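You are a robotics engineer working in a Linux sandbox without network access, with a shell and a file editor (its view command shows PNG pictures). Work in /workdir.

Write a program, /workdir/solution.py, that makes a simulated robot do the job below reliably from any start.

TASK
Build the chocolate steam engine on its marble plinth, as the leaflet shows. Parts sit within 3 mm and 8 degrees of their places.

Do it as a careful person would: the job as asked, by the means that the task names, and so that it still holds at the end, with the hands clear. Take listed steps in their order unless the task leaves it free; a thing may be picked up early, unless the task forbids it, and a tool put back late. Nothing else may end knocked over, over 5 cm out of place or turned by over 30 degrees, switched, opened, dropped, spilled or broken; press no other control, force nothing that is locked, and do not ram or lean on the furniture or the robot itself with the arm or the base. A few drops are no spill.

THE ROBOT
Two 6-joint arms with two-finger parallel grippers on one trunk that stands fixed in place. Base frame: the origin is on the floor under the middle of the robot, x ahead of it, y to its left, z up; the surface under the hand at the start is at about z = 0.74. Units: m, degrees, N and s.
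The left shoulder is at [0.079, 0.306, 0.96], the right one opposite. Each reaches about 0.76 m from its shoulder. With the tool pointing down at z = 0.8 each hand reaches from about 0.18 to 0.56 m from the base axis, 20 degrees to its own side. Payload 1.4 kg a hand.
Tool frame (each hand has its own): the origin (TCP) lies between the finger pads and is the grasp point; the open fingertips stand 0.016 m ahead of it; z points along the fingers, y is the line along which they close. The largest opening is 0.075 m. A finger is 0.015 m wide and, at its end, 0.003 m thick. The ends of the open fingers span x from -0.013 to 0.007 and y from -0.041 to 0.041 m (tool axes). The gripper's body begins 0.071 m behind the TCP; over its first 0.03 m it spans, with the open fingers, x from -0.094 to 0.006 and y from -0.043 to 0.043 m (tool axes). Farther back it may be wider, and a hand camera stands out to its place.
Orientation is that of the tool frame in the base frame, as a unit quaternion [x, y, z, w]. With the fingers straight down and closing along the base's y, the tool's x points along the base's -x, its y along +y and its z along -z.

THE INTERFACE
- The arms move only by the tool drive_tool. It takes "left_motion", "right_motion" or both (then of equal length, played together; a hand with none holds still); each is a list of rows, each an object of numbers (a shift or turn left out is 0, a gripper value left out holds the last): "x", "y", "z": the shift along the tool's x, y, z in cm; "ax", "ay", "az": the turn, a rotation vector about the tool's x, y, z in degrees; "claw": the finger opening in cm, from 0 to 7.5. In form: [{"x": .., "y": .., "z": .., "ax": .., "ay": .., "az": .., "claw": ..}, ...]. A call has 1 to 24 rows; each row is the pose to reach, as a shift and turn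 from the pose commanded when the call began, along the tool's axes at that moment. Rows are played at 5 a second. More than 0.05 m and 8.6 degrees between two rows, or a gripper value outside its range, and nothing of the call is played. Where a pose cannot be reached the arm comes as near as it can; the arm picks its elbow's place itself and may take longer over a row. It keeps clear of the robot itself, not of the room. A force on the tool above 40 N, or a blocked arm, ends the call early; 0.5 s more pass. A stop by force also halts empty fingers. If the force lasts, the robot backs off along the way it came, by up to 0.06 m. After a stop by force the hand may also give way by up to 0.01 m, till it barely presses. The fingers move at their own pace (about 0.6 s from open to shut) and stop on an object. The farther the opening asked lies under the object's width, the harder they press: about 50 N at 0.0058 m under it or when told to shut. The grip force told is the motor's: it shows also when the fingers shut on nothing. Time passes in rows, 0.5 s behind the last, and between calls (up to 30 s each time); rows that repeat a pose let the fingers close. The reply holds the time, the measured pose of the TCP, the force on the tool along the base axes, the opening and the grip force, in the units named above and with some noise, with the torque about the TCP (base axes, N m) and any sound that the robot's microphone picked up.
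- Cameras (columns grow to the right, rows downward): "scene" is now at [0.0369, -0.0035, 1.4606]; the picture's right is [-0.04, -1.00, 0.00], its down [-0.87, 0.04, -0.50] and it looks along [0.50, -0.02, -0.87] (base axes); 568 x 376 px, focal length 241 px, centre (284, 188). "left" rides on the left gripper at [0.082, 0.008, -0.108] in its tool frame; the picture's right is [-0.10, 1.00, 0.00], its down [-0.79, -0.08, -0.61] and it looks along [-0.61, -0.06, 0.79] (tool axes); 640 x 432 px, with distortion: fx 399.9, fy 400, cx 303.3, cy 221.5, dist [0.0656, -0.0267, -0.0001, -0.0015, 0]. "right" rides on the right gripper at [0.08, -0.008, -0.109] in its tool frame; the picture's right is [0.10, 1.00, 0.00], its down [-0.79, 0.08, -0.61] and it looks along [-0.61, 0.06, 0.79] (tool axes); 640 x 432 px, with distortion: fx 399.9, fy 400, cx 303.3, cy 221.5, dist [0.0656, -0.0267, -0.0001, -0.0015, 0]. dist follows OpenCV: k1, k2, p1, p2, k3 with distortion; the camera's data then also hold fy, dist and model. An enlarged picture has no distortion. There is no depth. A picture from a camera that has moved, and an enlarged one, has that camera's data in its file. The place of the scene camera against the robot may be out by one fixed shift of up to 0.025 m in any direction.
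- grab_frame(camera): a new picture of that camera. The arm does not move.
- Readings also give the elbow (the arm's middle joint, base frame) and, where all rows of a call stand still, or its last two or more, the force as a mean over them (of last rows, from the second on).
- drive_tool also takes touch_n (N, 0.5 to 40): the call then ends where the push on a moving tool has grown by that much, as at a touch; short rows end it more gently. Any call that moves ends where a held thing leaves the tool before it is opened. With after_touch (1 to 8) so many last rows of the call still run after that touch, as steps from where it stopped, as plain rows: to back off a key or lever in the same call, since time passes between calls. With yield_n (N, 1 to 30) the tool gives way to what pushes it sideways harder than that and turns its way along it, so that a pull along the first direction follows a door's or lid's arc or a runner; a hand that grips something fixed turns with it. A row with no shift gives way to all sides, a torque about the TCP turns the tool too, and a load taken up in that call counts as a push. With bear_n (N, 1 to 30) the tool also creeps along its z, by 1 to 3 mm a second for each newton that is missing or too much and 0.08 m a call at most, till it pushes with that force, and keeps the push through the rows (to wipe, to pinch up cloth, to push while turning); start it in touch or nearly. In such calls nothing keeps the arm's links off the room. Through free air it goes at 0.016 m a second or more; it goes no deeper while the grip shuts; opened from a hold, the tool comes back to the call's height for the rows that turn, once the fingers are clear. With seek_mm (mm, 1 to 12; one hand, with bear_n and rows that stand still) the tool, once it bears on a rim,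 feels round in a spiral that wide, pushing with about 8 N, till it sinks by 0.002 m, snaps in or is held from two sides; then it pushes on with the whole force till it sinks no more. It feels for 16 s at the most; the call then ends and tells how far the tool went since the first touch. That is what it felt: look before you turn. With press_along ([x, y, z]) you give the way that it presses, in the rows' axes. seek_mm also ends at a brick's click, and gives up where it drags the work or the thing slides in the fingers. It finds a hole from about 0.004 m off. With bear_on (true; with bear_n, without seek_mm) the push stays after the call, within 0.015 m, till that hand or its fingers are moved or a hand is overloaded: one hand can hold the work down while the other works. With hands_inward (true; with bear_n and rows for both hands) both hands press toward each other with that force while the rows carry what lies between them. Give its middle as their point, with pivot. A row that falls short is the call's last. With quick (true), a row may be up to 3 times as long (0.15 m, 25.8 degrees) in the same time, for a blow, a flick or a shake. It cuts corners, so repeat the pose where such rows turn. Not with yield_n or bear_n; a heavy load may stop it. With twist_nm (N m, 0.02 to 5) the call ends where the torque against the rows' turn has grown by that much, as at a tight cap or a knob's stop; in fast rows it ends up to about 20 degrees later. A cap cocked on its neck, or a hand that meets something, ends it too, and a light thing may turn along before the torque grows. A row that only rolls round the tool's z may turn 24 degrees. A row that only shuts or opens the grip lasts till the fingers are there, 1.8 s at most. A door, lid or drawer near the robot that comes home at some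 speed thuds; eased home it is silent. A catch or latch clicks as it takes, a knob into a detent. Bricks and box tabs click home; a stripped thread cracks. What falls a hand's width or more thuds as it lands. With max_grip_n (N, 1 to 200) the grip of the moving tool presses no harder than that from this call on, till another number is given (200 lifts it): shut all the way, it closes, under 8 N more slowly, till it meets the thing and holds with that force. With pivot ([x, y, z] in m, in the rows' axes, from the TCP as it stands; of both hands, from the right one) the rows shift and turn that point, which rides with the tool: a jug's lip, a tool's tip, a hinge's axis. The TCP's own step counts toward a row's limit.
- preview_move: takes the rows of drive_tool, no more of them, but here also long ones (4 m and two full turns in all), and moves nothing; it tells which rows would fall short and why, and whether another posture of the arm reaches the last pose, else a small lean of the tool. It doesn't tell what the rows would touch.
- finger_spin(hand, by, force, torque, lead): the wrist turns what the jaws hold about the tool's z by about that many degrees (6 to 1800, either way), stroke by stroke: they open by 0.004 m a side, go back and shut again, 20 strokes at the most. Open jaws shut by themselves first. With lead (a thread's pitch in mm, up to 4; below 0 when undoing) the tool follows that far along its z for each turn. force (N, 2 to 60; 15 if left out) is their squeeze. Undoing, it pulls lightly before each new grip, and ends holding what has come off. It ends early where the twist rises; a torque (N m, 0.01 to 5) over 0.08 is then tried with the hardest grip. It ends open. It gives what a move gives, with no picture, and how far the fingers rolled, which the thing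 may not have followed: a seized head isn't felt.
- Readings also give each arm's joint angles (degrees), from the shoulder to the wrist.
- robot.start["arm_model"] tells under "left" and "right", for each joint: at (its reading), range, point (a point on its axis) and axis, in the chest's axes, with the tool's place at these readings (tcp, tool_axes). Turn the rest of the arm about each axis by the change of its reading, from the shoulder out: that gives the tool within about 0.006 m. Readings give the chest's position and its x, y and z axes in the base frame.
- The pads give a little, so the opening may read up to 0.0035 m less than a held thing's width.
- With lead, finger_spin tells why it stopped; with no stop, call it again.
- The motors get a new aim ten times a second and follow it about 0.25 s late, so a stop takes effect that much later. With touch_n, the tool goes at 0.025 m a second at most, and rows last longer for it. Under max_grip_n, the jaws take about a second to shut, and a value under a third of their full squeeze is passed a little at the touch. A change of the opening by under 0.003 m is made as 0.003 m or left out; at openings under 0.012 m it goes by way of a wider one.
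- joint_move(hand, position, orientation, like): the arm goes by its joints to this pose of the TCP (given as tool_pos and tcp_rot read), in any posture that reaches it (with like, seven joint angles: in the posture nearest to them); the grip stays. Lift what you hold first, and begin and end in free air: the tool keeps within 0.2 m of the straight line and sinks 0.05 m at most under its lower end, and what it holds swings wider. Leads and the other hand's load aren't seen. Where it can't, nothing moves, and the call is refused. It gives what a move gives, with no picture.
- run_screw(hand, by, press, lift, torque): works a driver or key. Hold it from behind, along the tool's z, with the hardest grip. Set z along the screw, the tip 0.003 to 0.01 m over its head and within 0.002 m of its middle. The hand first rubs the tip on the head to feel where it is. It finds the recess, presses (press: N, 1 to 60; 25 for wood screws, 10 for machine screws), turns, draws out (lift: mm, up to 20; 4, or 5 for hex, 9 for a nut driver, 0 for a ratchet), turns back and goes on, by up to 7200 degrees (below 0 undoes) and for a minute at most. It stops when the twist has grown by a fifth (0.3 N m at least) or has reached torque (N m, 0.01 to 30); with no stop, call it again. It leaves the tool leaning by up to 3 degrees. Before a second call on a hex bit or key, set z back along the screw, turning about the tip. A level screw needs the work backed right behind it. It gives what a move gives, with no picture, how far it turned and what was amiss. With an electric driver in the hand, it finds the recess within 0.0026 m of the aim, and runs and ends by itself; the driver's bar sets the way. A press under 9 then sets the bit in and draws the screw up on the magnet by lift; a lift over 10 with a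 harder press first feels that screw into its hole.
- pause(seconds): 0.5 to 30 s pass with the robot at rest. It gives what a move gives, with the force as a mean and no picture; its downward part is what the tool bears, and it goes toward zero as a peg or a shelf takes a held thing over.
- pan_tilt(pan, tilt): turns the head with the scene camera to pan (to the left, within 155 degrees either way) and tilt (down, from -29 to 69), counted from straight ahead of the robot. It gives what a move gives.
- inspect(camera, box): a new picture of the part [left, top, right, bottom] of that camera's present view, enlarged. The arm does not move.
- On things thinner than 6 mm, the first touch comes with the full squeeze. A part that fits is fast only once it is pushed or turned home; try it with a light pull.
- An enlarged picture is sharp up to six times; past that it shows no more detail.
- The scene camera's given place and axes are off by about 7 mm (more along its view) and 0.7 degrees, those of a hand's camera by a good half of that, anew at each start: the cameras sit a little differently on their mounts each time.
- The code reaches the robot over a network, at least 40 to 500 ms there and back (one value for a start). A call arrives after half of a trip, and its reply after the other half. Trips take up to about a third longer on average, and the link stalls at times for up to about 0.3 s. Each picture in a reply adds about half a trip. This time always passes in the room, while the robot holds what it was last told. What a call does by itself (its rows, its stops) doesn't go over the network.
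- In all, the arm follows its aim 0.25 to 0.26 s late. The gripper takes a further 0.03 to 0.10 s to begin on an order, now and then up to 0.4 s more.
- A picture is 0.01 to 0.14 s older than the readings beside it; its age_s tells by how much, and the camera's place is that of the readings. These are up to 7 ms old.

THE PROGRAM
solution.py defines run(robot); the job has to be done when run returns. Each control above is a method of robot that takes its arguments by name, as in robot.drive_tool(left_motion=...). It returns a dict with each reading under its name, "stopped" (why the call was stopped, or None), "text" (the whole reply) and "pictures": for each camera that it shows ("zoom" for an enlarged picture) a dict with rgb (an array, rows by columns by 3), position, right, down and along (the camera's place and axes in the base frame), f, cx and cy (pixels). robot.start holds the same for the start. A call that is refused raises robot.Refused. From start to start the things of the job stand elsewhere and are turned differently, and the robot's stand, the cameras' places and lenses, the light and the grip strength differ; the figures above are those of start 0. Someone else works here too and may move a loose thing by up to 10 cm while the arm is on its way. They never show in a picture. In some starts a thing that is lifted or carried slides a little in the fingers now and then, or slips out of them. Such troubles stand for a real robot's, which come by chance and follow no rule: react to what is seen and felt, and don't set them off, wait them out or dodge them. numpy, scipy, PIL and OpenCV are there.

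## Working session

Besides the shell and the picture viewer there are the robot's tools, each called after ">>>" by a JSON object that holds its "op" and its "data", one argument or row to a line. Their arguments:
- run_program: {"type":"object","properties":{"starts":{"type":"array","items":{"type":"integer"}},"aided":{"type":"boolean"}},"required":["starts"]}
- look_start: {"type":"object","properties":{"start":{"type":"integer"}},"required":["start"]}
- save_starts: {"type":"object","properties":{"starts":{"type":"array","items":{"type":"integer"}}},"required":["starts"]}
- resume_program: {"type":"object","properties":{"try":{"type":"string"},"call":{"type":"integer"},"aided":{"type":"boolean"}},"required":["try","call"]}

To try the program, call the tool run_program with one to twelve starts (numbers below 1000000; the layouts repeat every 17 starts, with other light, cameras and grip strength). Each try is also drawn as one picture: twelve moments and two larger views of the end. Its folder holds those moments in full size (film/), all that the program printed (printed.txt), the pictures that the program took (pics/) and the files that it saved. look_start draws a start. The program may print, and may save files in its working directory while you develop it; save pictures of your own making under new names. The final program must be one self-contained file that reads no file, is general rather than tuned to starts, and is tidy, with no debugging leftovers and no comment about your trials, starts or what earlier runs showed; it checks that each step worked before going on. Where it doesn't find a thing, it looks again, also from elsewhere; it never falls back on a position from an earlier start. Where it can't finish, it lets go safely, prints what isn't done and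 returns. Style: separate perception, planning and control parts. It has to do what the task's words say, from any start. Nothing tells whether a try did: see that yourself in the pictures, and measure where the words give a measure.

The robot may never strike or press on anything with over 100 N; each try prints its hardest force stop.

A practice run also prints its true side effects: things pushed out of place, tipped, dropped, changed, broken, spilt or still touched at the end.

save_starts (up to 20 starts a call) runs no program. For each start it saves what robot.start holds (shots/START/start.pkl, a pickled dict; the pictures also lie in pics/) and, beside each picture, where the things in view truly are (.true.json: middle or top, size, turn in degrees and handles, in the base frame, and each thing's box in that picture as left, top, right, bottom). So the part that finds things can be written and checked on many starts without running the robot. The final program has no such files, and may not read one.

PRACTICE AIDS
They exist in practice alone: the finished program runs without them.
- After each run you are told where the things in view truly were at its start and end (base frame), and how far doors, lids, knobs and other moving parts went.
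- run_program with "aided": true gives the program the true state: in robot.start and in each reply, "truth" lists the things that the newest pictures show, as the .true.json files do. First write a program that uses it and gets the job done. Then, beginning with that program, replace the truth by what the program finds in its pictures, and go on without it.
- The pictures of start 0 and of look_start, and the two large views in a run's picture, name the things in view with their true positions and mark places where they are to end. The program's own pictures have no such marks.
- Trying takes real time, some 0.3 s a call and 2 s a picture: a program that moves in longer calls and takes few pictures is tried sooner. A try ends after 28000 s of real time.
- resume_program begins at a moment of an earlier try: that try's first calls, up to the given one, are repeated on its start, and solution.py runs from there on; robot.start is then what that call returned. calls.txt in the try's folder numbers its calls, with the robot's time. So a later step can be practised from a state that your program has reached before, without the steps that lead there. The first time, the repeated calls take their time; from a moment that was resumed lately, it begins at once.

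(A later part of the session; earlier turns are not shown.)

```bash
cd /workdir && cat src/80_task.py
```

```text
# ======================================================================================
# The job
# ======================================================================================

GUARD_N = 15
MOST_TROUBLES = 12


class Builder:
    """Builds the engine, part by part, checking each step and starting over on a part where one fails."""

    def __init__(self, robot):
        self.rig, self.scene = Rig(robot), Scene()
        self.head, self.arms = Head(self.rig), {side: Arm(self.rig, side) for side in SIDES}
        self.active, self.barred = None, []

    # ---- looking

    def look(self, arm, focus):
        """Locate the arm, and what it holds, from a picture; gives the view and the fit, if that found enough."""
        view = arm.view(focus)
        fit = locate_camera(view, self.scene.things)
        if fit and fit.overall_support() > 0.55:
            arm.model.learn(view.camera, fit.spread(view.camera))
            fit.undo([t for t in fit.edges if fit.support(t)[0] < 0.5 or t.kind is PLINTH])
        elif fit:
            fit.undo(fit.slots)
            fit = None
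        if arm.held:
            locate_held(view, arm.held, arm.model.mount, self.scene.things)
        return view, fit

    def identify(self, arm, thing):
        """Look at a loose part with an open mind: it may lie otherwise than it seemed to, or have been moved."""
        view, fit = self.look(arm, thing.centre)
        finder = Finder(view, thing.kind, self.scene.without(thing))
        found = finder.find([view.project(thing.centre)], rival=thing) or finder.find()
        if found is None:
            self.scene.things.remove(thing)
            raise Trouble(f"the {thing.kind.name} is not where it was")
        thing.pose = thing.kind.nearest_twin(found.pose, thing.pose)
        thing.spread = resting_spread(thing, 2 * MM, 3 * DEG)

    def follow(self, arm, thing):
        """Refine where a part is that should not have moved; tells whether it is still there."""
        _, fit = self.look(arm, thing.centre)
        share, count = fit.support(thing) if fit and thing in fit.edges else (0, FEW_EDGES)
        return share > 0.45 or count < FEW_EDGES

    def survey(self):
        """Find the things on the table anew with the scene camera."""
        self.use(None)
        view = self.head.view()
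        if not self.scene.things:
            self.scene.search(view, FIXTURES, True, 15 * MM)
            self.scene.level(view)
        self.scene.things = [t for t in self.scene.things if t not in self.scene.loose()]
        self.scene.search(view, FIXTURES + PARTS, True)

    def measure_hand(self, arm):
        """Find how the camera sits on the hand."""
        if arm.gap < WIDEST - 2 * MM:
            arm.open(WIDEST)
        mount = measure_mount(arm.view(bare=True), arm.gap)
        if mount is not None:
            arm.model.mount = mount
        return mount is not None

    def calibrate(self, arm):
        """Learn the arm's errors by looking at the plinth from several sides."""
        self.use(arm.side)
        target = self.scene.first(PLINTH).centre
        for goal in viewpoints(arm.model, target, 0.28, self.scene.things + [TRUNK], 3, 70 * MM):
            arm.travel(goal, self.scene.things, margin=60 * MM)
            self.look(arm, target)

    # ---- moving

    def use(self, side):
        """Park whichever arm is not that one."""
        for arm in self.arms.values():
            if arm.side != side and np.abs(arm.q - parked(arm.side)).max() > 10 * DEG:
                arm.travel(parked(arm.side), self.scene.things, margin=30 * MM)
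        self.active = side
        return self.arms.get(side)

    def planner(self, thing, seats):
        return TransferPlanner(self.scene, [arm.model for arm in self.arms.values()], thing, seats, self.barred, self.active)

    def hover_over(self, thing, seats):
        """Bring a hand over the part, planning anew till what it sees bears the plan out; gives arm and plan."""
        transfer = None
        for _ in range(5):
            if transfer is None or not self.planner(thing, seats).allows(transfer):
                transfer = self.planner(thing, seats).plan()
            if transfer is None:
                break
            arm, tool = self.use(transfer.side), transfer.taking(thing)
            arm.travel(arm.model.joints(moved(tool, HOVER * way_out(tool)))[0], self.scene.things, transfer.grasp.opening)
            self.identify(arm, thing)
            distance, angle = pose_gap(tool, transfer.taking(thing))
            if distance < 12 * MM and angle < 10 * DEG and self.planner(thing, seats).allows(transfer):
                return arm, transfer
            if angle > 20 * DEG:
                transfer = None
        raise Trouble(f"there is no way to take the {thing.kind.name} to its place")

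    def take(self, thing, seats):
        """Pick a loose part up; gives the arm that holds it."""
        arm, transfer = self.hover_over(thing, seats)
        for distance, leeway in ((0.6 * HOVER, 2 * MM), (0, 1 * MM)):
            tool = transfer.taking(thing)
            goal = moved(tool, distance * way_out(tool))
            arm.line(goal, touch_n=GUARD_N)
            arm.settle(goal, leeway, leeway, tries=3)
            if not self.follow(arm, thing):
                raise Trouble(f"the {thing.kind.name} has moved")
        arm.settle(transfer.taking(thing), 1.5 * MM, 1.5 * MM, turn=3 * DEG, tries=2)
        grip = transfer.grip(thing, arm.tool)
        arm.close(thing.kind.grip_n)
        if not -4.5 * MM < arm.gap - transfer.grasp.width < 2.5 * MM:
            self.barred.append((arm.side, tool))
            arm.open(transfer.grasp.opening)
            raise Trouble(f"the fingers have not closed squarely on the {thing.kind.name}")
        self.scene.things.remove(thing)
        arm.held, arm.held_width = Thing(grip, thing.shape, kind=thing.kind), arm.gap
        arm.line(moved(arm.tool, LIFT * Z))
        self.look(arm, apply(arm.tool, arm.held.centre))
        return arm

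    def aim(self, arm, goal, height):
        """Hold the part that far over its goal (a function, as it is refined), as nearly as the camera can tell."""
        for _ in range(4):
            tool = moved(goal(), height * Z) @ inv(arm.held.pose)
            if pose_gap(arm.tool, tool)[0] > 4 * MM:
                arm.line(tool, 6 * MM, touch_n=GUARD_N)
            arm.settle(tool, 0.7 * MM, 1.5 * MM, arm.held.pose[:3, 3], tries=3)
            self.look(arm, goal()[:3, 3])
            offset, angle = arm.held.kind.misfit(arm.tool @ arm.held.pose, goal())
            if np.linalg.norm(offset[:2]) < 1.3 * MM and angle < 1.5 * DEG:
                return

    def lower(self, arm, goal, entry):
        """Let the part down past its guides, which begin that far over its goal; tells whether they have caught it."""
        tool, foot = goal() @ inv(arm.held.pose), arm.held.pose[:3, 3]
        arm.line(moved(tool, -1 * MM * Z), 3 * MM, free=False, touch_n=GUARD_N)
        for radius in (1.5 * MM, 2.5 * MM, 3.5 * MM):
            height = -arm.miss(tool, foot)[0][2]
            if height < 1.5 * MM or (height < 2.5 * MM and radius > 2 * MM):
                break
            arm.rub(moved(tool, (min(height, 8 * MM) - 7 * MM) * Z), radius)
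        arm.relax()
        self.look(arm, goal()[:3, 3])
        offset, angle = arm.held.kind.misfit(arm.tool @ arm.held.pose, goal())
        return np.linalg.norm(offset[:2]) < 3 * MM and offset[2] < np.clip(entry - 3 * MM, 3 * MM, 6 * MM) and angle < 6 * DEG

    def put(self, arm, transfer):
        """Set the part in the hand down at the carry's goal and draw the hand back; gives the part."""
        seat = transfer.seat
        relative = inv(self.scene.seat_pose(seat)) @ transfer.goal if seat else None

        def goal():
            return self.scene.seat_pose(seat) @ relative if seat else transfer.goal

        entry = max(seat.entry * MM - relative[2, 3], 0) if seat else 2 * MM
        arm.travel(clear_above(arm.model, goal() @ inv(arm.held.pose), arm.balls(arm.gap), self.scene.things), self.scene.things)
        self.look(arm, goal()[:3, 3])
        for _ in range(3):
            self.aim(arm, goal, entry + 4 * MM)
            if self.lower(arm, goal, entry):
                break
            arm.line(moved(arm.tool, (entry + 4 * MM) * Z))
        else:
            self.barred.append((arm.side, goal() @ inv(arm.held.pose)))
            raise Trouble(f"the {arm.held.kind.name} doesn't go into its place")
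        thing = Thing(moved(goal(), -relative[2, 3] * Z) if seat else goal(), arm.held.shape, kind=arm.held.kind)
        thing.spread = level_spread(thing.pose, 1.5 * MM, 1.5 * MM, 3 * DEG, 3 * DEG)
        arm.open(arm.gap + SPARE_TO_LEAVE + 1 * MM)
        self.scene.things.append(thing)
        arm.line(moved(arm.tool, HOVER * way_out(arm.tool)))
        return thing

    def confirm(self, arm, thing, seat):
        """See whether a part that was just let go sits in its seat; if not, it counts as loose again."""
        seen = self.follow(arm, thing)
        offset, angle = thing.kind.misfit(thing.pose, self.scene.seat_pose(seat))
        if not seen or np.linalg.norm(offset) > 2.5 * MM or angle > 5 * DEG:
            raise Trouble(f"the {thing.kind.name} doesn't sit in its place")
        thing.seat, thing.spread = seat, SEATED_SPREAD

    def carry(self, arm, seats):
        """Take the part in the hand to one of these seats or, for another grasp, to a free place on the table."""
        grasp = Grasp(inv(arm.held.pose), arm.gap + 1 * MM, 0.0)
        transfer = self.planner(arm.held, seats).plan((arm.side, grasp))
        if transfer is None:
            raise Trouble(f"there is no place for the {arm.held.kind.name}")
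        thing = self.put(arm, transfer)
        if transfer.seat:
            self.confirm(arm, thing, transfer.seat)
        else:
            self.follow(arm, thing)

    def advance(self):
        """Carry a part of the present step once."""
        kind = self.scene.open_seats()[0].kind
        seats = [seat for seat in self.scene.open_seats() if seat.kind is kind]
        arm = self.arms.get(self.active)
        if not (arm and arm.held):
            if not self.scene.loose(kind):
                raise Trouble(f"the {kind.name} is nowhere to be seen")
            last = arm.tool[:3, 3] if arm else np.zeros(3)
            arm = self.take(min(self.scene.loose(kind), key=lambda t: np.linalg.norm(t.centre - last)), seats)
        self.carry(arm, seats)

    def recover(self):
        """Get the hand clear after some trouble, and look the table over."""
        arm = self.arms.get(self.active)
        if arm and arm.tool[2, 3] < TABLE_Z + 0.2:
            arm.line(moved(arm.tool, 25 * MM * (Z if arm.held else way_out(arm.tool))))
        if not (arm and arm.held):
            self.survey()

    def prepare(self):
        for arm in self.arms.values():
            self.measure_hand(arm)
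        self.survey()
        for arm in self.arms.values():
            self.calibrate(arm)

    def build(self):
        self.prepare()
        troubles, shaken = 0, False
        while self.scene.open_seats() and troubles < MOST_TROUBLES:
            try:
                if shaken:
                    self.recover()
                    shaken = False
                self.advance()
            except Trouble as trouble:
                print(f"Trouble: {trouble}.")
                troubles, shaken = troubles + 1, True
        self.use(None)


def run(robot):
    Builder(robot).build()
```

```bash
cd /workdir && cat src/40_catalogue.py src/56_scene.py
```

```text
# ======================================================================================
# Catalogue: the parts, where the leaflet puts them, and the hand
# (lengths in mm; x runs from the engine's front to its rear, z is up)
# ======================================================================================

TABLE_Z, BOARD_HEIGHT = 0.74, 6 * MM
BOTH = (-1, 1)


def peg(x, foot, top, radius):
    return turned([(foot, radius), (top - 1.6, radius), (top, radius - 1.6)], CREAM, (x, 0, 0), n=16)


def mirrored(side, a, b):
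    return sorted((side * a, side * b))


def plinth_shape():
    pieces = [block(span(0, 250), span(0, 109.6), (0, 18.9), WHITE), block((109, 118.3), span(0, 59.1), (26.8, 41), RED)]
    pieces += [block(span(30.15 * (k - 3.5), 11.9), span(0, 80), (18.9, 21.6), MILK) for k in range(8)]
    pieces += [block(span(0, 236.2), span(22.6 * s, 7.2), (21.6, 26), DARK) for s in BOTH]
    for x in (slot + 8.4 * s for slot in AXLES for s in BOTH):
        outline = [(18.9, x - 3.1), (44.1, x - 3.1), (47.6, x), (44.1, x + 3.1), (18.9, x + 3.1)]
        pieces.append(prism(outline, span(0, 34.3), 1, DARK))
    for x in (-32.3, 26):
        pieces += [block(span(x, 15.7), span(0, 27.7), (18.9, 61.8), DARK), peg(x, 61.8, 69.3, 4.2)]
    return Shape(pieces)


def wheelset_shape():
    pieces = [turned([(-18.6, 4.2), (18.6, 4.2)], DARK, axis=1, n=16)]
    for s in BOTH:
        pieces += [turned([(18.6 * s, 16.6), (25 * s, 16.6)], RED, axis=1, n=32),
                   turned([(25 * s, 4.7), (25.6 * s, 4.7)], GOLD, axis=1, n=12)]
    return Shape(pieces)


def footplate_shape():
    pads = [((-67.65, -40.4), span(0, 22.3)), ((-20.4, 6.85), span(0, 22.3)), ((26.4, 37), (8, 19.75)),
            ((37, 59.55), span(0, 39.5)), ((71.15, 95.3), span(0, 45.4))]
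    pieces = [block((-99, 101), span(0, 53.9), (0, 8.8), DARK), block((-101.1, -99), span(0, 53.9), (0, 8.8), RED),
              peg(-89.7, 8.8, 18, 3.65)]
    return Shape(pieces + [block(x, y, (8.8, 15.2), CREAM, bevel=1.6) for x, y in pads])


def boiler_shape():
    axis = dict(at=(0, 0, 25.7), axis=0, n=32)
    pieces = [turned([(-46, 19.6), (-44.7, 20.95), (44.7, 20.95), (46, 19.6)], MILK, **axis),
              turned([(-46.7, 17.1), (-45, 17.1)], DARK, **axis), block((-42.3, 41.2), span(0, 31), (0, 11.4), MILK)]
    pieces += [turned([(x - 1.55, 21.5), (x + 1.55, 21.5)], GOLD, **axis) for x in (-17.85, 12.25, 41.35)]
    for x in BOILER_PEGS:
        pieces += [turned([(40, 9.5), (47.7, 9.5)], MILK, (x, 0, 0), n=16), peg(x, 47.7, 56.9, 3.63)]
    return Shape(pieces)


def walls(length, width, thickness, heights, material):
    x, y = length / 2, width / 2
    return [piece for s in BOTH for piece in (block(mirrored(s, x - thickness, x), (-y, y), heights, material),
                                              block((-x, x), mirrored(s, y - thickness, y), heights, material))]


def cab_shape():
    pieces = walls(42.3, 48.3, 3.83, (0, 29.8), RED) + walls(42.3, 48.3, 3.83, (47.5, 55.9), RED)
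    for s, t in itertools.product(BOTH, BOTH):
        pieces += [block(mirrored(s, 17.32, 21.15), mirrored(t, 14.4, 24.15), (29.8, 47.5), RED),
                   block(mirrored(s, 12.4, 21.15), mirrored(t, 20.32, 24.15), (29.8, 47.5), RED)]
    return Shape(pieces)


def bunker_shape():
    return Shape(walls(32.1, 53.2, 3.25, (0, 23.6), MILK) + [block(span(0, 31), span(0, 52), (7, 10.8), MILK),
                                                             block(span(0, 31), span(0, 2.5), (10.8, 19.9), MILK)])


def roof_shape():
    arch = [(-27, 7), (27, 7), (27, 10.5), (14.9, 15.9), (0, 17.4), (-14.9, 15.9), (-27, 10.5)]
    return Shape([prism(arch, span(0, 48), 0, CREAM), block(span(0, 33.2), span(0, 39.2), (0, 7), CREAM)])


def leaflet_shape():
    return Shape([prism([(0, 0), (267, 154), (267, 157), (0, 3)], span(0, 432), 1, WHITE)])


def turns_about(axis, count):
    return pose(rot(np.arange(count)[:, None] * 2 * np.pi / count * axis))


@dataclass(eq=False)
class Kind:
    """A sort of part. It can rest with any of downs pointing down; a pinch is (point, closing axis, width, cost)."""
    name: str
    shape: Shape
    symmetries: np.ndarray
    downs: list
    pinches: list
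    grip_n: float = 10
    enough_support: float = 0.6

    def nearest_twin(self, T, other):
        """Of the poses in which the part looks as it does at T, the one that is turned least from the other."""
        twins = T @ self.symmetries
        return twins[pose_gap(twins, other)[1].argmin()]

    def misfit(self, T, goal):
        """How far the part's middle at T is from where it is at the goal, and how far it is visibly turned."""
        offset = apply(T, self.shape.centre) - apply(goal, self.shape.centre)
        if self.spin_axis is None:
            return offset, pose_gap(self.nearest_twin(T, goal), goal)[1]
        return offset, angle_between(self.nearest_twin(T, goal)[:3, :3] @ self.spin_axis, goal[:3, :3] @ self.spin_axis)

    @property
    def spin_axis(self):
        return unit(rotvec(self.symmetries[1, :3, :3])) if len(self.symmetries) > 2 else None

    def rests(self):
        """Its poses of rest, with the middle over the origin of a level floor."""
        for down in self.downs:
            R = turn_between(down, -Z)
            middle = R @ self.shape.centre
            yield pose(R, [-middle[0], -middle[1], -(self.shape.corners @ R[2]).min()])

    def turned_rests(self, step):
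        """The poses of rest at all headings, that far apart, which its symmetries leave distinct."""
        for rest in self.rests():
            keeps_level = np.sum(self.symmetries[:, :3, :3] @ rest[2, :3] @ rest[2, :3] > 0.999)
            yield pose(rot(np.arange(0, 2 * np.pi / keeps_level - 1e-6, step)[:, None] * Z)) @ rest


def both_ways(pinches):
    return [(point, s * axis, width, cost) for point, axis, width, cost in pinches for s in BOTH]


def round_peg(point, width, cost):
    return [(point, axis, width, cost) for axis in turns_about(Z, 12)[:6, :3, 1]]


def box_pinches(length, width, heights):
    """Across the middle of a box at these (height, cost), and near its upper corners."""
    top = max(heights)[0] + 2
    return ([((0, 0, z), axis, size, cost) for axis, size in ((X, length), (Y, width)) for z, cost in heights]
            + [((s * (length / 2 - 6), 0, top), Y, width, 2) for s in BOTH]
            + [((0, s * (width / 2 - 6), top), X, length, 2) for s in BOTH])


def round_kind(name, profiles, material, downs, pinches, grip_n=8):
    return Kind(name, Shape([turned(profile, material) for profile in profiles]), turns_about(Z, 24), downs,
                [((0, 0, height), Y, width, cost) for height, width, cost in pinches], grip_n)


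AXLES, BOILER_PEGS = (-56.2, -8.2, 56.2), (-32.4, -2.3, 26.85)
ONCE, TWICE = turns_about(Z, 1), turns_about(Z, 2)
LEAFLET = Kind("leaflet", leaflet_shape(), ONCE, [-Z], [], enough_support=0.3)
BOARD = Kind("board", Shape([block(span(0, 267.6), span(0, 246.8), (0, 6), WHITE)]), TWICE, [-Z], [])
PLINTH = Kind("plinth", plinth_shape(), ONCE, [-Z], [])
WHEELSET = Kind("wheelset", wheelset_shape(), (TWICE[:, None] @ turns_about(Y, 24)).reshape(-1, 4, 4), [-Z, Y],
                [((0, 0, 0), Y, 51.2, 0), ((0, 21.8, 0), X, 33.2, 1), ((0, 0, 0), X, 8.4, 1)])
FOOTPLATE = Kind("footplate", footplate_shape(), ONCE, [-Z, Z, Y, -Y], both_ways(
    [((2 + x, 0, 6), Y, 53.9, (x / 18) ** 2) for x in (0, -15, 15, -30, 30, -60, 60)]
    + [((-6.8, 0, 12.6), X, 27.2, 4), ((0, 0, 12.6), Y, 22.3, 4)]), 25)
BOILER = Kind("boiler", boiler_shape(), ONCE, [-Z, X, -X, (0, 1, -0.26), (0, -1, -0.26)], both_ways(
    [((x, 0, 25.7), Y, 42, (x / 14) ** 2) for x in (0, -12, 12, -28, 28)]
    + [((0, 0, 25.7), rot(a * DEG * X) @ Y, 42, (a / 20) ** 2) for a in (-30, -15, 15, 30)]
    + [((-2.3, 0, 28.4), Z, 56.9, 3)] + round_peg((-2.3, 0, 52), 7.3, 5)), 25)
CAB = Kind("cab", cab_shape(), TWICE, [-Z, Z, X, Y], box_pinches(42.3, 48.3, [(10, 0.5), (26, 0), (50, 0.5)])
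           + [((s * 11, 22.2, 52), t * Y, 3.8, 4) for s in BOTH for t in BOTH]
           + [((19.2, s * 14, 52), t * X, 3.8, 4) for s in BOTH for t in BOTH], 12)
BUNKER = Kind("bunker", bunker_shape(), TWICE, [-Z, Z, X, Y], box_pinches(32.1, 53.2, [(12, 0), (18, 0.3)]), 12)
ROOF = Kind("roof", roof_shape(), TWICE, [-Z, Z, X],
            [((0, y, z), X, 48, (y / 12) ** 2) for y, z in ((0, 12.5), (-12, 12), (12, 12), (-20, 11), (20, 11))]
            + [((x, 0, 9), Y, 54, 1 + (x / 14) ** 2) for x in (0, -18, 18)], 12)
FUNNEL = round_kind("funnel", [[(0, 8.65), (21.8, 8.65)], [(21.8, 8.65), (31.5, 12.6), (37.3, 13)]], DARK,
                    [-Z, Z, (1, 0, -0.125)], [(33, 25.8, 0), (12, 17.3, 0)])
STEAM_DOME = round_kind("steam dome", [[(0, 11.4), (12.6, 11.4), (18.5, 9.1), (20.7, 6.5), (22, 3)]], GOLD,
                        [-Z, X], [(8, 22.8, 0), (11, 22.8, 1)])
SAND_DOME = round_kind("sand dome", [[(0, 9), (12.9, 9), (17, 5)]], CREAM, [-Z, Z, X], [(8, 18, 0), (11, 18, 1)])
LAMP = round_kind("lamp", [[(0, 8), (15.9, 8), (20.8, 4)]], YELLOW, [-Z, Z, X], [(10, 16, 0), (13.5, 16, 0.7)])
TRUFFLE = round_kind("truffle", [[(0, 7.9), (3, 10), (17.9, 10), (23, 7.8), (24, 3)]], DARK, [-Z, X],
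                     [(12, 20, 0), (16, 20, 0.3)], 5)


@dataclass(eq=False)
class Seat:
    """Where a part goes on its carrier, how far above that it first meets what guides it, and from what heights
    it may slide home by itself where the fingers have no room to go all the way."""
    kind: Kind
    carrier: Kind
    place: tuple
    entry: float
    slides: tuple = ()


STEPS = [[Seat(WHEELSET, PLINTH, (x, 0, 42.6), 20) for x in AXLES],
         [Seat(FOOTPLATE, PLINTH, (-4.05, 0, 61.8), 7.5)],
         [Seat(BOILER, FOOTPLATE, (-29.85, 0, 8.8), 6.5)],
         [Seat(BUNKER, FOOTPLATE, (83.2, 0, 8.8), 6.5), Seat(CAB, FOOTPLATE, (43, 0, 8.8), 6.5)],
         [Seat(LAMP, FOOTPLATE, (-89.7, 0, 8.8), 9.2, (4, 7))]
         + [Seat(kind, BOILER, (x, 0, 47.7), 9.2, (5,)) for kind, x in zip((FUNNEL, STEAM_DOME, SAND_DOME), BOILER_PEGS)],
         [Seat(TRUFFLE, BUNKER, (0, 12.3 * s, 10.8), 13, (4, 8, 11)) for s in BOTH] + [Seat(ROOF, CAB, (0, 0, 48.9), 7)]]
SEATS = [seat for step in STEPS for seat in step]


@dataclass(eq=False)
class Thing(Body):
    """A body of a known kind; seat is where it sits on the engine, if it does."""
    kind: Kind = None
    seat: Seat = None


# Sections of a finger across the tool's z: z, least and greatest x, inner and outer face from the pad
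FINGER = np.array([(16, -1, 4.4, 0, 2.9), (13, -6.9, 6, 0, 2.7), (0, -18.3, 6, 0, 5), (-10, -26.4, 6, 0.4, 6.7),
                   (-16, -31.4, 6, 0.7, 8.4), (-22, -36.1, 6, 0.9, 11.1), (-35, -52.4, 6, 2.8, 16.5),
                   (-46, -94, 6, 3, 26), (-62, -94, 6, 3.5, 28)])
CAMERA_MOUNTS = {"left": ((80, 7.8, -108.5), (-0.098, 0.995, 0), (-0.609, -0.0595, 0.791)),
                 "right": ((80, -7.8, -109.5), (0.098, 0.995, 0), (-0.609, 0.0595, 0.791))}


def camera_pose(position, right, along):
    along = unit(along)
    down = unit(np.cross(along, right))
    return pose(np.stack([np.cross(down, along), down, along], 1), position)


def nominal_mount(side):
    position, right, along = CAMERA_MOUNTS[side]
    return camera_pose(np.array(position) * MM, right, along)


def finger_shapes(gap):
    """The tips, and the roots with the palm, of the two fingers at that opening (in m), in the tool frame."""
    tips, roots = [], [block((-95, 8), span(0, 140), (-85, -58), GREY)]
    for s in BOTH:
        rings = [rectangle((x0, x1), mirrored(s, gap / MM / 2 + inner, gap / MM / 2 + outer), z)
                 for z, x0, x1, inner, outer in FINGER]
        for k in range(len(rings) - 1):
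            (tips if k < 6 else roots).append(Piece(rings[k:k + 2], GREY))
    return Shape(tips), Shape(roots)


def hand_balls(gap):
    """Balls (x, y, z, radius) that fill the hand at that opening (in m), with some spare away from the fingertips."""
    balls = []
    for z in (14.6, 12, 8, 4, 0, -5, -10, -16, -24, -35, -48):
        x0, x1, inner, outer = [np.interp(-z, -FINGER[:, 0], column) for column in FINGER.T[1:]]
        radius = (outer - inner) / 2
        for x in np.linspace(x0 + radius, x1 - radius, int((x1 - x0) / max(4.5, 1.6 * radius)) + 1):
            balls += [(x, s * (gap / MM / 2 + inner + radius), z, radius) for s in BOTH]
    half = max(34, gap / MM / 2 + 20)
    balls += [(x, y, -73, 16) for x in np.linspace(-84, -5, 5) for y in np.linspace(-half, half, 6)]
    balls += [(-44, 0, z, 34) for z in (-105, -130, -155)] + [(-44, 0, -185, 50)]
    balls += [(x, 0, -122, 9) for x in (0, 18, 36, 54, 70)]
    for side in SIDES:
        corners = np.array(list(itertools.product(BOTH, BOTH, BOTH))) * 7 - 13 * Z
        balls += [(*corner, 7) for corner in apply(nominal_mount(side), corners * MM) / MM]
    return np.array(balls) * MM


TRUNK = Body(np.eye(4), Shape([block((-300, 175), span(0, 850), (500, 900), GREY)]
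                              + [turned([(900, 70), (1030, 70)], GREY, (60, y, 0), n=12) for y in (-300, 300)]
                              + [turned([(900, 60), (1500, 60)], GREY, n=12)]))


# ======================================================================================
# Perception: keeping track of the things and of the arms' true poses
# ======================================================================================

FIXTURES = [PLINTH, LEAFLET, BOARD, BOARD]
PARTS = sorted((seat.kind for seat in SEATS), key=lambda kind: -kind.shape.radius)
FEW_EDGES = 25
SEATED_SPREAD = spread_of((0.5 * MM, 0.5 * MM, 0.3 * MM), (0.3 * DEG, 0.3 * DEG, 0.7 * DEG))


def levelled(T, z):
    return pose(turn_between(T[:3, 2], Z) @ T[:3, :3], [T[0, 3], T[1, 3], z])


class Scene:
    """The things known to lie on the table or to sit on the engine."""

    def __init__(self):
        self.things = []

    def first(self, kind):
        return next((t for t in self.things if t.kind is kind), None)

    def loose(self, kind=None):
        return [t for t in self.things if t.kind in PARTS and t.seat is None and kind in (None, t.kind)]

    def occupant(self, seat):
        return next((t for t in self.things if t.seat is seat), None)

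    def engine(self):
        return [t for t in self.things if t.seat or t.kind is PLINTH]

    def without(self, thing):
        return [t for t in self.things if t is not thing]

    def missing(self, kinds):
        kinds = list(kinds)
        for thing in self.things:
            if thing.kind in kinds:
                kinds.remove(thing.kind)
        return kinds

    def seat_pose(self, seat):
        return self.first(seat.carrier).pose @ shift(np.array(seat.place) * MM)

    def open_seats(self):
        """The empty seats of the first step that isn't done."""
        return next(filter(None, ([seat for seat in step if not self.occupant(seat)] for step in STEPS)), [])

    def add(self, thing):
        thing.spread = resting_spread(thing, 0.5 * MM if thing.kind is PLINTH else 2 * MM,
                                      0.1 * DEG if thing.kind is PLINTH else 4 * MM / thing.shape.radius / 2)
        self.things.append(thing)

    def search(self, view, kinds, on_table=False, doubt=0.0):
        """Add those of the missing things that the view shows."""
        for kind in self.missing(kinds):
            thing = Finder(view, kind, self.things, on_table).find(doubt=doubt)
            if thing:
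                self.add(thing)

    def level(self, view):
        """Correct the camera's height and tilt till the fixtures, as it sees them, lie flat on the table."""
        self.things = [t for t in self.things if t.kind is not LEAFLET]
        guesses = [(t, t.pose) for t in self.things]
        for thing in self.things:
            thing.pose = levelled(thing.pose, TABLE_Z)
            thing.spread = resting_spread(thing, 50 * MM, 10 * DEG)
        Fit(view, self.things, self.things, [view.camera] + self.things, guesses)
        fixtures, self.things = self.things, []
        for thing in fixtures:
            self.add(thing)
        self.search(view, FIXTURES, True)


def locate_camera(view, things):
    """Fit a hand camera, and within their spreads the things it shows; gives the fit."""
    shown = [t for t in things if view.may_show(t)]
    marks = [t for t in shown if t.kind is not LEAFLET]
    if not marks:
        return None
    centre = min((t.centre for t in marks), key=lambda c: np.linalg.norm(view.project(c) - view.middle))
    distance = max(view.local(centre)[2], 0.1)
    sd = np.sqrt(np.diag(view.camera.spread))
    window = 6 * MM + 3 * np.hypot(sd[:2], distance * sd[4:2:-1]).max()
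    guess = inv(colour_shift(view, marks, distance, window)) @ view.camera.pose
    reaches = np.geomspace(np.clip(0.3 * window, 4 * MM, 10 * MM), 1.2 * MM, 4 if window > 25 * MM else 3)
    return Fit(view, shown, marks, [view.camera] + marks, [(view.camera, guess)], reaches)


def locate_body(view, body, others, guesses, window=10 * MM):
    """Fit one body, from the best of these poses or of places up to window beside them.

    Gives the share of its edges that the picture confirms, and their number.
    """
    prior, shown = body.pose, [t for t in others if t is not body and view.may_show(t)] + [body]
    results = []
    for guess, slide in itertools.product(guesses, (False, True)):
        if slide:
            guess = colour_shift(view, [Body(guess, body.shape)], view.local(body.centre)[2], window) @ guess
        fit = Fit(view, shown, [body], [body], [(body, guess)], (4 * MM, 2 * MM, 1.2 * MM))
        share, count = fit.support(body)
        results.append((share - 0.03 * len(results) ** 0.5, share, count, body.pose))
        body.pose = prior
        if share > 0.8 or (count < FEW_EDGES and len(results) == 1):
            break
    _, share, count, body.pose = max(results, key=lambda result: result[0])
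    return share, count


def locate_held(view, held, mount, others):
    """Fit the part in the hand, which may have slid down or swung between the pads; tells whether it was made out."""
    tool = view.camera.pose @ inv(mount)
    spread = spread_of(0.6 * MM, np.array([1.5, 5, 1.5]) * DEG)
    spread[:3, :3] += np.outer(*[2 * MM * tool[2, :3] * (1, 0, 1)] * 2)
    body = Body(tool @ held.pose, held.shape, spread_seen_from(shift(-PAD) @ held.pose, spread))
    swings = shift(PAD) @ pose(rot(np.array([0, -12, 12, -25, 25])[:, None] * DEG * Y)) @ shift(-PAD)
    view.riders, riders = view.riders[:-1], view.riders
    share, count = locate_body(view, body, others, tool @ swings @ held.pose)
    view.riders = riders
    if share > 0.55 and count >= FEW_EDGES:
        held.pose = inv(tool) @ body.pose
        return True
    return False


def measure_mount(view, gap):
    """The hand camera's pose in the tool frame, from where it sees the open fingers; None if it doesn't."""
    tips, roots = [Body(np.eye(4), shape) for shape in finger_shapes(gap)]
    camera = view.camera
    camera.spread = spread_of((3 * MM, 3 * MM, 5 * MM), 0.3 * DEG)
    guess = inv(colour_shift(view, [tips], 0.13, 12 * MM)) @ camera.pose
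    fit = Fit(view, [tips, roots], [tips], [camera], [(camera, guess)], np.geomspace(6 * MM, 1.2 * MM, 4))
    return camera.pose if fit.support(tips)[0] > 0.7 else None


class ArmModel:
    """Learns from the hand camera how the tool's true pose differs from the one the joint readings give.

    Its state: joint offsets, the joints' sag under load, shift and tilt of the arm's base, and a
    remainder at the tool that fades as the arm moves on.
    """
    OFFSETS, SAG, SHIFT, TILT, REST = np.split(np.arange(21), [6, 10, 13, 15])
    DOUBT = np.r_[[2 * DEG] * 6, np.array([3, 3, 8, 8]) * DEG, 15 * MM, 15 * MM, 3 * MM, [0.3 * DEG] * 2,
                  [1.5 * MM] * 3, [0.3 * DEG] * 3]

    def __init__(self, side):
        self.side, self.mount = side, nominal_mount(side)
        self.state, self.covariance = np.zeros(21), np.diag(self.DOUBT ** 2)
        self.last_q = np.zeros(6)

    def _fading(self, q):
        return np.exp(-np.linalg.norm(q - self.last_q, axis=-1, keepdims=True) / 0.8)

    def _tool(self, q, state):
        points, T = arm_chain(self.side, q)
        across = np.stack([-np.sin(q[..., 0]), np.cos(q[..., 0]), 0 * q[..., 0]], -1)
        axes = np.stack([across] * 3 + [unit(np.cross(points[..., 3, :] - points[..., 2, :], across))], -2)
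        levers = np.sum(np.cross(T[..., None, :3, 3] - points, -Z) * axes, -1)
        bent = q + state[self.OFFSETS]
        bent[..., 1:5] += levers * state[self.SAG]
        base = ARM_BASE[self.side]
        moved = pose(rot([*state[self.TILT], 0]), base + state[self.SHIFT]) @ shift(-base)
        return moved @ forward(self.side, bent) @ step_pose(state[self.REST] * self._fading(q))

    def tool(self, q):
        """The true tool poses at these joint readings."""
        return self._tool(q, self.state)

    def joints(self, T, rounds=2):
        """The joint readings at which the tool truly has these poses, and the room left to their limits."""
        q, room = inverse(self.side, T)
        for _ in range(rounds):
            q, room = inverse(self.side, T @ inv(self.tool(q)) @ forward(self.side, q))
        return q, room

    def camera(self, q):
        """Take note that the arm has moved to q; gives its camera, with the spread of what is known of it."""
        keep = np.ones(21)
        keep[self.REST] = min(self._fading(q)[0], 0.98)
        self.state[self.REST] *= self._fading(q)
        self.covariance = self.covariance * np.outer(keep, keep) + np.diag((1 - keep ** 2) * self.DOUBT ** 2)
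        self.last_q = q
        expected = self.tool(q) @ self.mount
        nudged = np.array([self._tool(q, self.state + nudge) @ self.mount for nudge in 1e-4 * np.eye(21)])
        self.slopes = pose_step(inv(expected) @ nudged).T / 1e-4
        return Body(expected, None, self.slopes @ self.covariance @ self.slopes.T)

    def learn(self, camera, spread):
        """Take in where a picture showed that camera to be."""
        gain = self.covariance @ self.slopes.T @ np.linalg.inv(camera.spread)
        self.covariance -= gain @ (camera.spread - spread) @ gain.T
        for _ in range(3):
            self.state += gain @ pose_step(inv(self.tool(self.last_q) @ self.mount) @ camera.pose)
```

```bash
cd /workdir && cat src/60_grasping.py src/62_paths.py
```

```text
# ======================================================================================
# Planning: grasps, and chains of them from where a part lies to its seat
# ======================================================================================

HOVER, LIFT = 45 * MM, 35 * MM
SPARE_TO_TAKE, SPARE_TO_LEAVE = 10 * MM, 5 * MM
WIDEST, PAD = 75 * MM, 8 * MM * Z
REGRASP_COST = 4.0
HAND_CORNERS = np.array([(x, y, z) for y in (-1, 1) for x, y, z in (
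    (4, 5 * y, 15), (-6, 5 * y, 13), (-18, 5 * y, 0), (-95, 45 * y, -62), (6, 45 * y, -62), (90, 18 * y, -103))]) * MM


def clearance(poses, balls, bodies, far, table=True):
    """For each pose, the least distance (at most far) of the balls that ride on it from the bodies and the table."""
    points = apply(poses, balls[:, :3])
    room = np.minimum(points[..., 2] - TABLE_Z - balls[:, 3] if table else np.full(points.shape[:-1], far), far)
    limit = np.broadcast_to(far + balls[:, 3], room.shape).ravel()
    flat = points.reshape(-1, 3)
    low, high = flat.min(0) - limit.max(), flat.max(0) + limit.max()
    for body in bodies:
        corners = body.corners
        if (corners.max(0) > low).all() and (corners.min(0) < high).all():
            distance = body.shape.distance(apply(inv(body.pose), flat), limit)
            room = np.minimum(room, distance.reshape(room.shape) - balls[:, 3])
    return room.min(-1)


def part_balls(shape):
    points = shape.surface_points(max(5 * MM, shape.radius / 9))
    return np.column_stack([points, np.zeros(len(points))])


def way_out(tools):
    """The direction in which open fingers come to a part and leave it."""
    return unit(Z - tools[..., :3, 2])


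def moved(T, by):
    return shift(by) @ T


@dataclass(eq=False)
class Grasp:
    """The tool's pose in the part's frame; askew is how the part turns, in the tool frame, as the fingers close."""
    tool: np.ndarray
    width: float
    cost: float
    askew: np.ndarray = field(default_factory=lambda: np.eye(4))
    spare: float = SPARE_TO_TAKE

    @property
    def opening(self):
        return min(self.width + self.spare, WIDEST)


@functools.cache
def grasps_of(kind, step, depths=((13, 1.0), (9, 0.3), (4, 0.0), (-2, 0.0))):
    """All ways, step apart, to pinch a part so that only the pads touch it; depths are (mm ahead of the TCP, cost)."""
    grasps = []
    for point, axis, width, cost in kind.pinches:
        across = unit(np.cross(axis, Z if abs(axis[2]) < 0.7 else Y))
        around = rot(np.arange(0, 2 * np.pi - 1e-6, step)[:, None] * axis) @ np.stack([across, axis, np.cross(across, axis)], 1)
        for depth, shallow in depths:
            tools = pose(around, np.array(point) * MM) @ shift(np.array([0.3 * (13 - depth) - 1, 0, -depth]) * MM)
            room = clearance(tools, hand_balls(width * MM), [Body(np.eye(4), kind.shape)], 1 * MM, table=False)
            grasps += [Grasp(tool, width * MM, cost + shallow) for tool in tools[room > -0.8 * MM]]
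    return grasps


def above_table(tools):
    """A quick test of whether the fingertips, the hand's body and its camera stay above the table."""
    return (tools[..., 2, :3] @ HAND_CORNERS.T).min(-1) + tools[..., 2, 3] > TABLE_Z


def reaching_grasps(thing, models, most=400):
    """For a part at the edge of reach: fingertip pinches in fine steps, which may also come at it askew."""
    grasps = grasps_of(thing.kind, 3 * DEG, ((12.5, 1.0),))
    turns = np.array([(a, 0, b) for a in range(-30, 31, 10) for b in range(-30, 31, 10) if np.hypot(a, b) < 33]) * DEG
    askew = shift(12.5 * MM * Z) @ pose(rot(turns)) @ shift(-12.5 * MM * Z)
    square = thing.pose @ thing.kind.symmetries[:, None] @ np.array([g.tool for g in grasps])
    s, g = np.nonzero(square[..., 2, 2] < -0.1)
    tools = square[s, g, None] @ askew
    room = np.max([inverse(m.side, moved(tools, -m.state[m.SHIFT]))[1] for m in models], 0) / DEG
    fees = np.array([grasp.cost for grasp in grasps])[g, None] + (np.linalg.norm(turns, axis=1) / (12 * DEG)) ** 2
    worth = np.where((room > -3) & above_table(tools), fees + 6 * np.maximum(1 - room / 15, 0) ** 2, np.inf)
    best = np.full((len(grasps), len(turns)), np.inf)
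    np.minimum.at(best, g, worth)
    chosen = np.argsort(best, axis=None)[:min(most, np.isfinite(best).sum())]
    return [Grasp(grasps[k].tool, grasps[k].width, grasps[k].cost + (np.linalg.norm(turns[a]) / (12 * DEG)) ** 2, askew[a],
                  SPARE_TO_TAKE + 0.7 * min(grasps[k].width, 40 * MM) * np.linalg.norm(turns[a]))
            for k, a in zip(*np.unravel_index(chosen, best.shape))]


def posture_cost(q, room, tools):
    """Upright hands with room at all joints work best."""
    tilt = np.arccos(np.clip(-tools[..., 2, 2], -1, 1))
    return (tilt / (45 * DEG)) ** 2 + (q[..., 4] / (55 * DEG)) ** 4 + 2 * np.maximum(1 - room / (15 * DEG), 0) ** 2


def crowding(room, wanted, least):
    return np.where(room > least, ((wanted - room) / (2.5 * MM)) ** 2, np.inf)


class Station:
    """A pose at which the part is taken or left, with the cost of each arm, grasp and symmetry there.

    The costs begin as low estimates; check works out the real ones of those that matter.
    """

    def __init__(self, planner, T, fee=0.0, seat=None, source=False):
        self.planner, self.pose, self.fee, self.seat, self.source = planner, T, fee, seat, source
        grasps, symmetries = planner.grasps, planner.kind.symmetries
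        self.cost = np.full((len(SIDES), len(grasps), len(symmetries)), np.inf, np.float32)
        self.checked = np.zeros(self.cost.shape, bool)
        frames = planner.taking if source else planner.holding
        downward = np.einsum("sj,gj->gs", (T @ symmetries)[:, 2, :3], frames[:, :3, 2]) < -0.15
        g, s = np.nonzero(downward)
        tools = self.tools(g, s)
        high = above_table(tools)
        g, s, tools = g[high], s[high], tools[high]
        for arm, model in enumerate(planner.models):
            q, room = inverse(model.side, moved(tools, -model.state[model.SHIFT]))
            fine = (room > -8 * DEG) & (np.abs(q[:, 4]) < 75 * DEG)
            self.cost[arm, g[fine], s[fine]] = 0.9 * posture_cost(q, room + 8 * DEG, tools)[fine]
        self.best, self.batch = self.cost.min(-1), 12

    def tools(self, g, s):
        frames = self.planner.taking if self.source else self.planner.holding
        return self.pose @ self.planner.kind.symmetries[s] @ frames[g]

    def check(self, arm, priority):
        """Work out the real costs of the most promising unchecked choices of that arm."""
        order = np.where(self.checked[arm], np.inf, self.cost[arm] + priority[:, None])
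        self.batch = min(2 * self.batch, 200)
        chosen = np.argsort(order, axis=None)[:self.batch]
        g, s = np.unravel_index(chosen[np.isfinite(order.ravel()[chosen])], order.shape)
        self.cost[arm, g, s] = np.maximum(self.real_costs(arm, g, self.tools(g, s)), self.cost[arm, g, s])
        self.checked[arm, g, s], self.best = True, self.cost.min(-1)

    def real_costs(self, arm, g, tools):
        """What it costs that arm to come to these tool poses with these grasps, and to go away again."""
        planner, way = self.planner, way_out(tools)
        sweep = np.stack([moved(tools, by) for by in (0 * way, 0.2 * HOVER * way, 0.5 * HOVER * way, HOVER * way,
                                                      0.4 * LIFT * Z, LIFT * Z)])
        q, room = planner.models[arm].joints(sweep[[0, 3, 5]], 1)
        cost = posture_cost(q[0], room.min(0), tools)
        cost[(room.min(0) < 2 * DEG) | (np.abs(q[..., 4]).max(0) > 70 * DEG)] = np.inf
        openings = np.round([planner.grasps[k].width + SPARE_TO_LEAVE if not self.source else planner.grasps[k].opening
                             for k in g], 3)
        for opening in np.unique(openings[np.isfinite(cost)]):
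            these, balls = np.flatnonzero((openings == opening) & np.isfinite(cost)), hand_balls(opening)
            floor = clearance(sweep[0, these], balls, planner.boards, 3 * MM)
            cost[these] += crowding(floor, 3 * MM, 0.3 * MM)
            for poses, bodies, wanted, least in ((sweep[:1], planner.obstacles, 5 * MM, planner.least_room),
                                                 (sweep[:4], [Body(self.pose, planner.kind.shape)], 1.5 * MM, 0.7 * MM),
                                                 (sweep, planner.obstacles, 3 * MM, planner.least_room)):
                these = these[np.isfinite(cost[these])]
                if len(these):
                    cost[these] += crowding(clearance(poses[:, these], balls, bodies, wanted, False).min(0), wanted, least)
        cost[[planner.is_barred(arm, tool) for tool in tools]] = np.inf
        return cost

    def choice(self, arm, g):
        """The best symmetry for that arm and grasp."""
        return int(self.cost[arm, g].argmin())


@dataclass(eq=False)
class Transfer:
    """One carry of a part: the arm, its grasp, the tool's pose to take it, and the part's pose where it is left."""
    side: str
    grasp: Grasp
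    symmetry: np.ndarray
    goal: np.ndarray
    seat: Seat
    cost: float

    def taking(self, thing):
        return thing.pose @ self.symmetry @ self.grasp.tool @ self.grasp.askew

    def grip(self, thing, tool):
        """The part's pose in the tool frame once the fingers, closing at that pose, have squared and centred it."""
        planned = self.symmetry @ self.grasp.tool
        found = inv(tool) @ thing.pose @ planned
        squared = shift(PAD) @ pose(turn_between(found[:3, 1], Y)) @ shift(-PAD) @ found
        return moved(squared, -squared[1, 3] * Y) @ inv(planned)


class TransferPlanner:
    """Finds the cheapest chain of carries, by way of free places on the table, and gives the first of them."""

    def __init__(self, scene, models, thing, seats, barred=(), favoured=None):
        self.scene, self.models, self.thing, self.kind, self.seats = scene, models, thing, thing.kind, seats
        self.boards = [t for t in scene.things if t.kind is BOARD]
        self.obstacles = [t for t in scene.without(thing) if t.kind is not BOARD] + [TRUNK]
        self.least_room = 0.3 * MM
        self.barred = barred
        self.arm_fee = np.array([[0.0 if favoured in (None, side) else 0.4] for side in SIDES])

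    def is_barred(self, arm, tool):
        """Whether this arm has failed at nearly this pose before."""
        gaps = [pose_gap(tool, T) for side, T in self.barred if side == SIDES[arm]]
        return any(distance < 8 * MM and angle < 20 * DEG for distance, angle in gaps)

    def _use(self, grasps):
        self.grasps = grasps
        self.holding = np.array([g.tool for g in grasps])
        self.taking = np.array([g.tool @ g.askew for g in grasps])
        self.fees = np.array([g.cost for g in grasps])

    def _table_stations(self, rests):
        """For each pose of rest and each region of the table, the place with the most room round the part."""
        balls = part_balls(self.kind.shape)
        boards, others = self.boards, self.obstacles
        x, y = np.meshgrid(np.linspace(0.29, 0.62, 12), np.linspace(-0.5, 0.5, 36))
        places = np.stack([x, y, 0 * x], -1).reshape(6, 6, 3, 4, 3).swapaxes(1, 2).reshape(18, 24, 3)
        places[..., 2] = floor_height(places, boards)
        stations = []
        for rest in rests:
            poses = moved(rest, places)
            outline = apply(poses, self.kind.shape.centre + 1.3 * (balls[::3, :3] - self.kind.shape.centre))
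            flat = (floor_height(outline, boards) == places[..., 2:]).all(-1) & (outline[..., 0].min(-1) > 0.23)
            room = np.zeros(flat.shape)
            room[flat] = clearance(poses[flat], balls[::3], others, 50 * MM, False)
            fees = 2 * (1 - room / (50 * MM)) ** 2 + 0.5 * (places[..., 2] > TABLE_Z) + 2 * (rest[2, 2] < 0.9)
            fees[room < 15 * MM] = np.inf
            stations += [Station(self, poses[region, k], fees[region, k] + REGRASP_COST)
                         for region, k in enumerate(fees.argmin(1)) if np.isfinite(fees[region, k])]
        return stations

    def _cheapest(self, start, stations):
        """The cheapest chain by the present costs, as (station, arm, grasp, cost of the rest of the chain by grasp)."""
        best = np.array([station.best for station in stations])
        fees = np.array([station.fee for station in stations])[:, None, None]
        is_seat = np.array([station.seat is not None for station in stations])
        leaving = [np.where(is_seat[:, None, None], best + fees, np.inf)]
        for _ in range(0 if is_seat.all() else 3):
            onward = (best + self.fees + leaving[-1].min(0)).min((1, 2), keepdims=True)
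            leaving.append(best + fees + np.where(is_seat[:, None, None], 0, onward))
        chain, here, taking = [], None, start + self.arm_fee
        for options in reversed(leaving):
            total = taking + self.fees + options
            k, arm, g = np.unravel_index(total.argmin(), total.shape)
            chain.append((here, stations[k], arm, g, total[k, arm, g], (self.fees + options[k])[arm],
                          (self.fees + taking)[arm]))
            here, taking = stations[k], best[k]
            if here.seat:
                break
        return chain

    def _solve(self, source, start, stations):
        for _ in range(300):
            chain = self._cheapest(source.best if source else start, stations)
            if not np.isfinite(chain[0][4]):
                return None
            unchecked = [(station, arm, priority) for origin, goal, arm, g, _, after, before in chain
                         for station, priority in ((origin or source, after), (goal, before))
                         if station and not station.checked[arm, g, station.choice(arm, g)]]
            if not unchecked:
                _, goal, arm, g, cost = chain[0][:5]
                symmetries = self.kind.symmetries
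                return Transfer(SIDES[arm], self.grasps[g], symmetries[source.choice(arm, g) if source else 0],
                                goal.pose @ symmetries[goal.choice(arm, g)], goal.seat, float(cost))
            for station, arm, priority in unchecked:
                station.check(arm, priority)
        return None

    def allows(self, transfer):
        """Whether the part, as it lies now, can still be taken as that carry has it."""
        self._use([transfer.grasp])
        source = Station(self, self.thing.pose, source=True)
        return source.real_costs(SIDES.index(transfer.side), [0], transfer.taking(self.thing)[None])[0] < transfer.cost + 3

    def plan(self, in_hand=None):
        """The first carry, or None. in_hand is the (side, grasp) that already holds the part."""
        self.least_room = -0.7 * MM if in_hand else 0.3 * MM
        rests = list(self.kind.turned_rests(30 * DEG))
        stages = [(15, False, [], REGRASP_COST + 2), (15, False, rests[:1], 14), (5, not in_hand, rests[:1], 40),
                  (15, False, rests, np.inf)]
        plans = []
        for step, reaching, rests, good_enough in stages:
            self._use(([in_hand[1]] if in_hand else []) + grasps_of(self.kind, step * DEG)
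                      + (reaching_grasps(self.thing, self.models) if reaching else []))
            source = None if in_hand else Station(self, self.thing.pose, source=True)
            start = np.full((len(SIDES), len(self.grasps)), np.inf)
            if in_hand:
                start[SIDES.index(in_hand[0]), 0] = 0
            stations = [Station(self, moved(self.scene.seat_pose(seat), height * MM * Z), (height / 5) ** 2, seat)
                        for seat in self.seats for height in (0, *seat.slides)]
            stations += self._table_stations(np.concatenate(rests)) if rests else []
            plans += filter(None, [self._solve(source, start, stations)])
            if plans and min(p.cost for p in plans) < good_enough:
                break
        return min(plans, key=lambda p: p.cost, default=None)


# ======================================================================================
# Planning: free ways for an arm, and places to look from
# ======================================================================================

def parked(side):
    """Joint angles at which the arm is beside the table, out of the other's way and the scene camera's."""
    return np.array([80 if side == "left" else -80, -10, 112, 70, 0, 0]) * DEG


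def within_limits(q):
    return np.clip(q, np.where(np.arange(6) == 2, 25 * DEG, JOINT_LOW + 3 * DEG), JOINT_HIGH - 3 * DEG)


def joint_line(vias, step=1.5 * DEG):
    parts = [np.linspace(a, b, int(np.abs(b - a).max() / step) + 2)[1:] for a, b in zip(vias, vias[1:])]
    return np.vstack([vias[0]] + parts)


def free_way(model, start, goal, balls, obstacles, margin):
    """Joint readings from start to goal, as low as keeps the balls on the tool that margin clear; None if none does.

    Near both ends the way may be as close to things as the ends themselves are.
    """
    ends = model.tool(np.array([start, goal]))
    at_ends = np.minimum(clearance(ends, balls, obstacles, margin), margin) - 1 * MM
    radial = unit((ends[:, :3, 3] - ARM_BASE[model.side]) * (1, 1, 0))
    best, best_slack = None, -margin / 2
    for level, inward in itertools.product(TABLE_Z + np.array([0, 90, 130, 170, 220, 280]) * MM, (0, 0.06, 0.14)):
        raised = moved(ends, np.maximum(level - ends[:, 2, 3:], 0) * Z - inward * radial)
        vias = within_limits(model.joints(raised, 1)[0]) if level > TABLE_Z or inward else []
        way = joint_line([start, *vias, goal])
        tools = model.tool(way)
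        from_ends = np.linalg.norm(tools[:, None, :3, 3] - ends[:, :3, 3], axis=-1)
        needed = np.minimum((at_ends + 0.2 * from_ends).min(1), margin)
        slack = (clearance(tools, balls, obstacles, margin) - needed).min()
        if slack >= 0:
            return way
        if slack > best_slack:
            best, best_slack = way, slack
    return best


def clear_above(model, tool, balls, obstacles):
    """Joint readings that put the tool just high enough over that pose to be well clear, or as high as it reaches."""
    raised = moved(tool, (LIFT + np.arange(5)[:, None] * 12 * MM) * Z)
    q, room = model.joints(raised)
    reached = max(np.cumprod(room > 3 * DEG).sum(), 1)
    return q[clearance(raised[:reached], balls, obstacles, 14 * MM).argmax()]


def viewpoints(model, target, distance, obstacles, count, margin=40 * MM):
    """Joint readings, as unlike as may be, at which the hand camera has the target in clear view above the fingers."""
    outward = np.arctan2(*(target - ARM_BASE[model.side])[1::-1])
    swing, tilt, roll = np.reshape(np.meshgrid(np.arange(-45, 46, 15), np.arange(-15, 61, 15), np.arange(-105, 106, 15)),
                                   (3, -1, 1)) * DEG
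    R = rot((outward + swing) * Z) @ rot((np.pi / 2 - tilt) * Y) @ rot(roll * X) @ TOOL_AT_ZERO
    tools = pose(R, target - R @ apply(model.mount, distance * unit([0, -0.25, 1])))
    q, room = model.joints(tools, 1)
    sights = unit((tools @ model.mount)[:, :3, 3] - target)
    fine = np.flatnonzero((room > 10 * DEG) & (np.abs(q[:, 4]) < 50 * DEG) & (sights[:, 2] > 0.35))
    if len(fine):
        fine = fine[clearance(tools[fine], hand_balls(WIDEST)[::3], obstacles, margin) >= margin - 1e-9]
    if not len(fine):
        return []
    q, sights = q[fine], sights[fine]
    chosen = [np.argmax(sights[:, 2] - 0.1 * np.abs(q[:, 4:]).sum(1))]
    while len(chosen) < count:
        chosen.append(np.argmax(np.linalg.norm(q[:, None] - q[chosen], axis=-1).min(1) + 2 * sights[:, 2]))
    return list(q[chosen])
```

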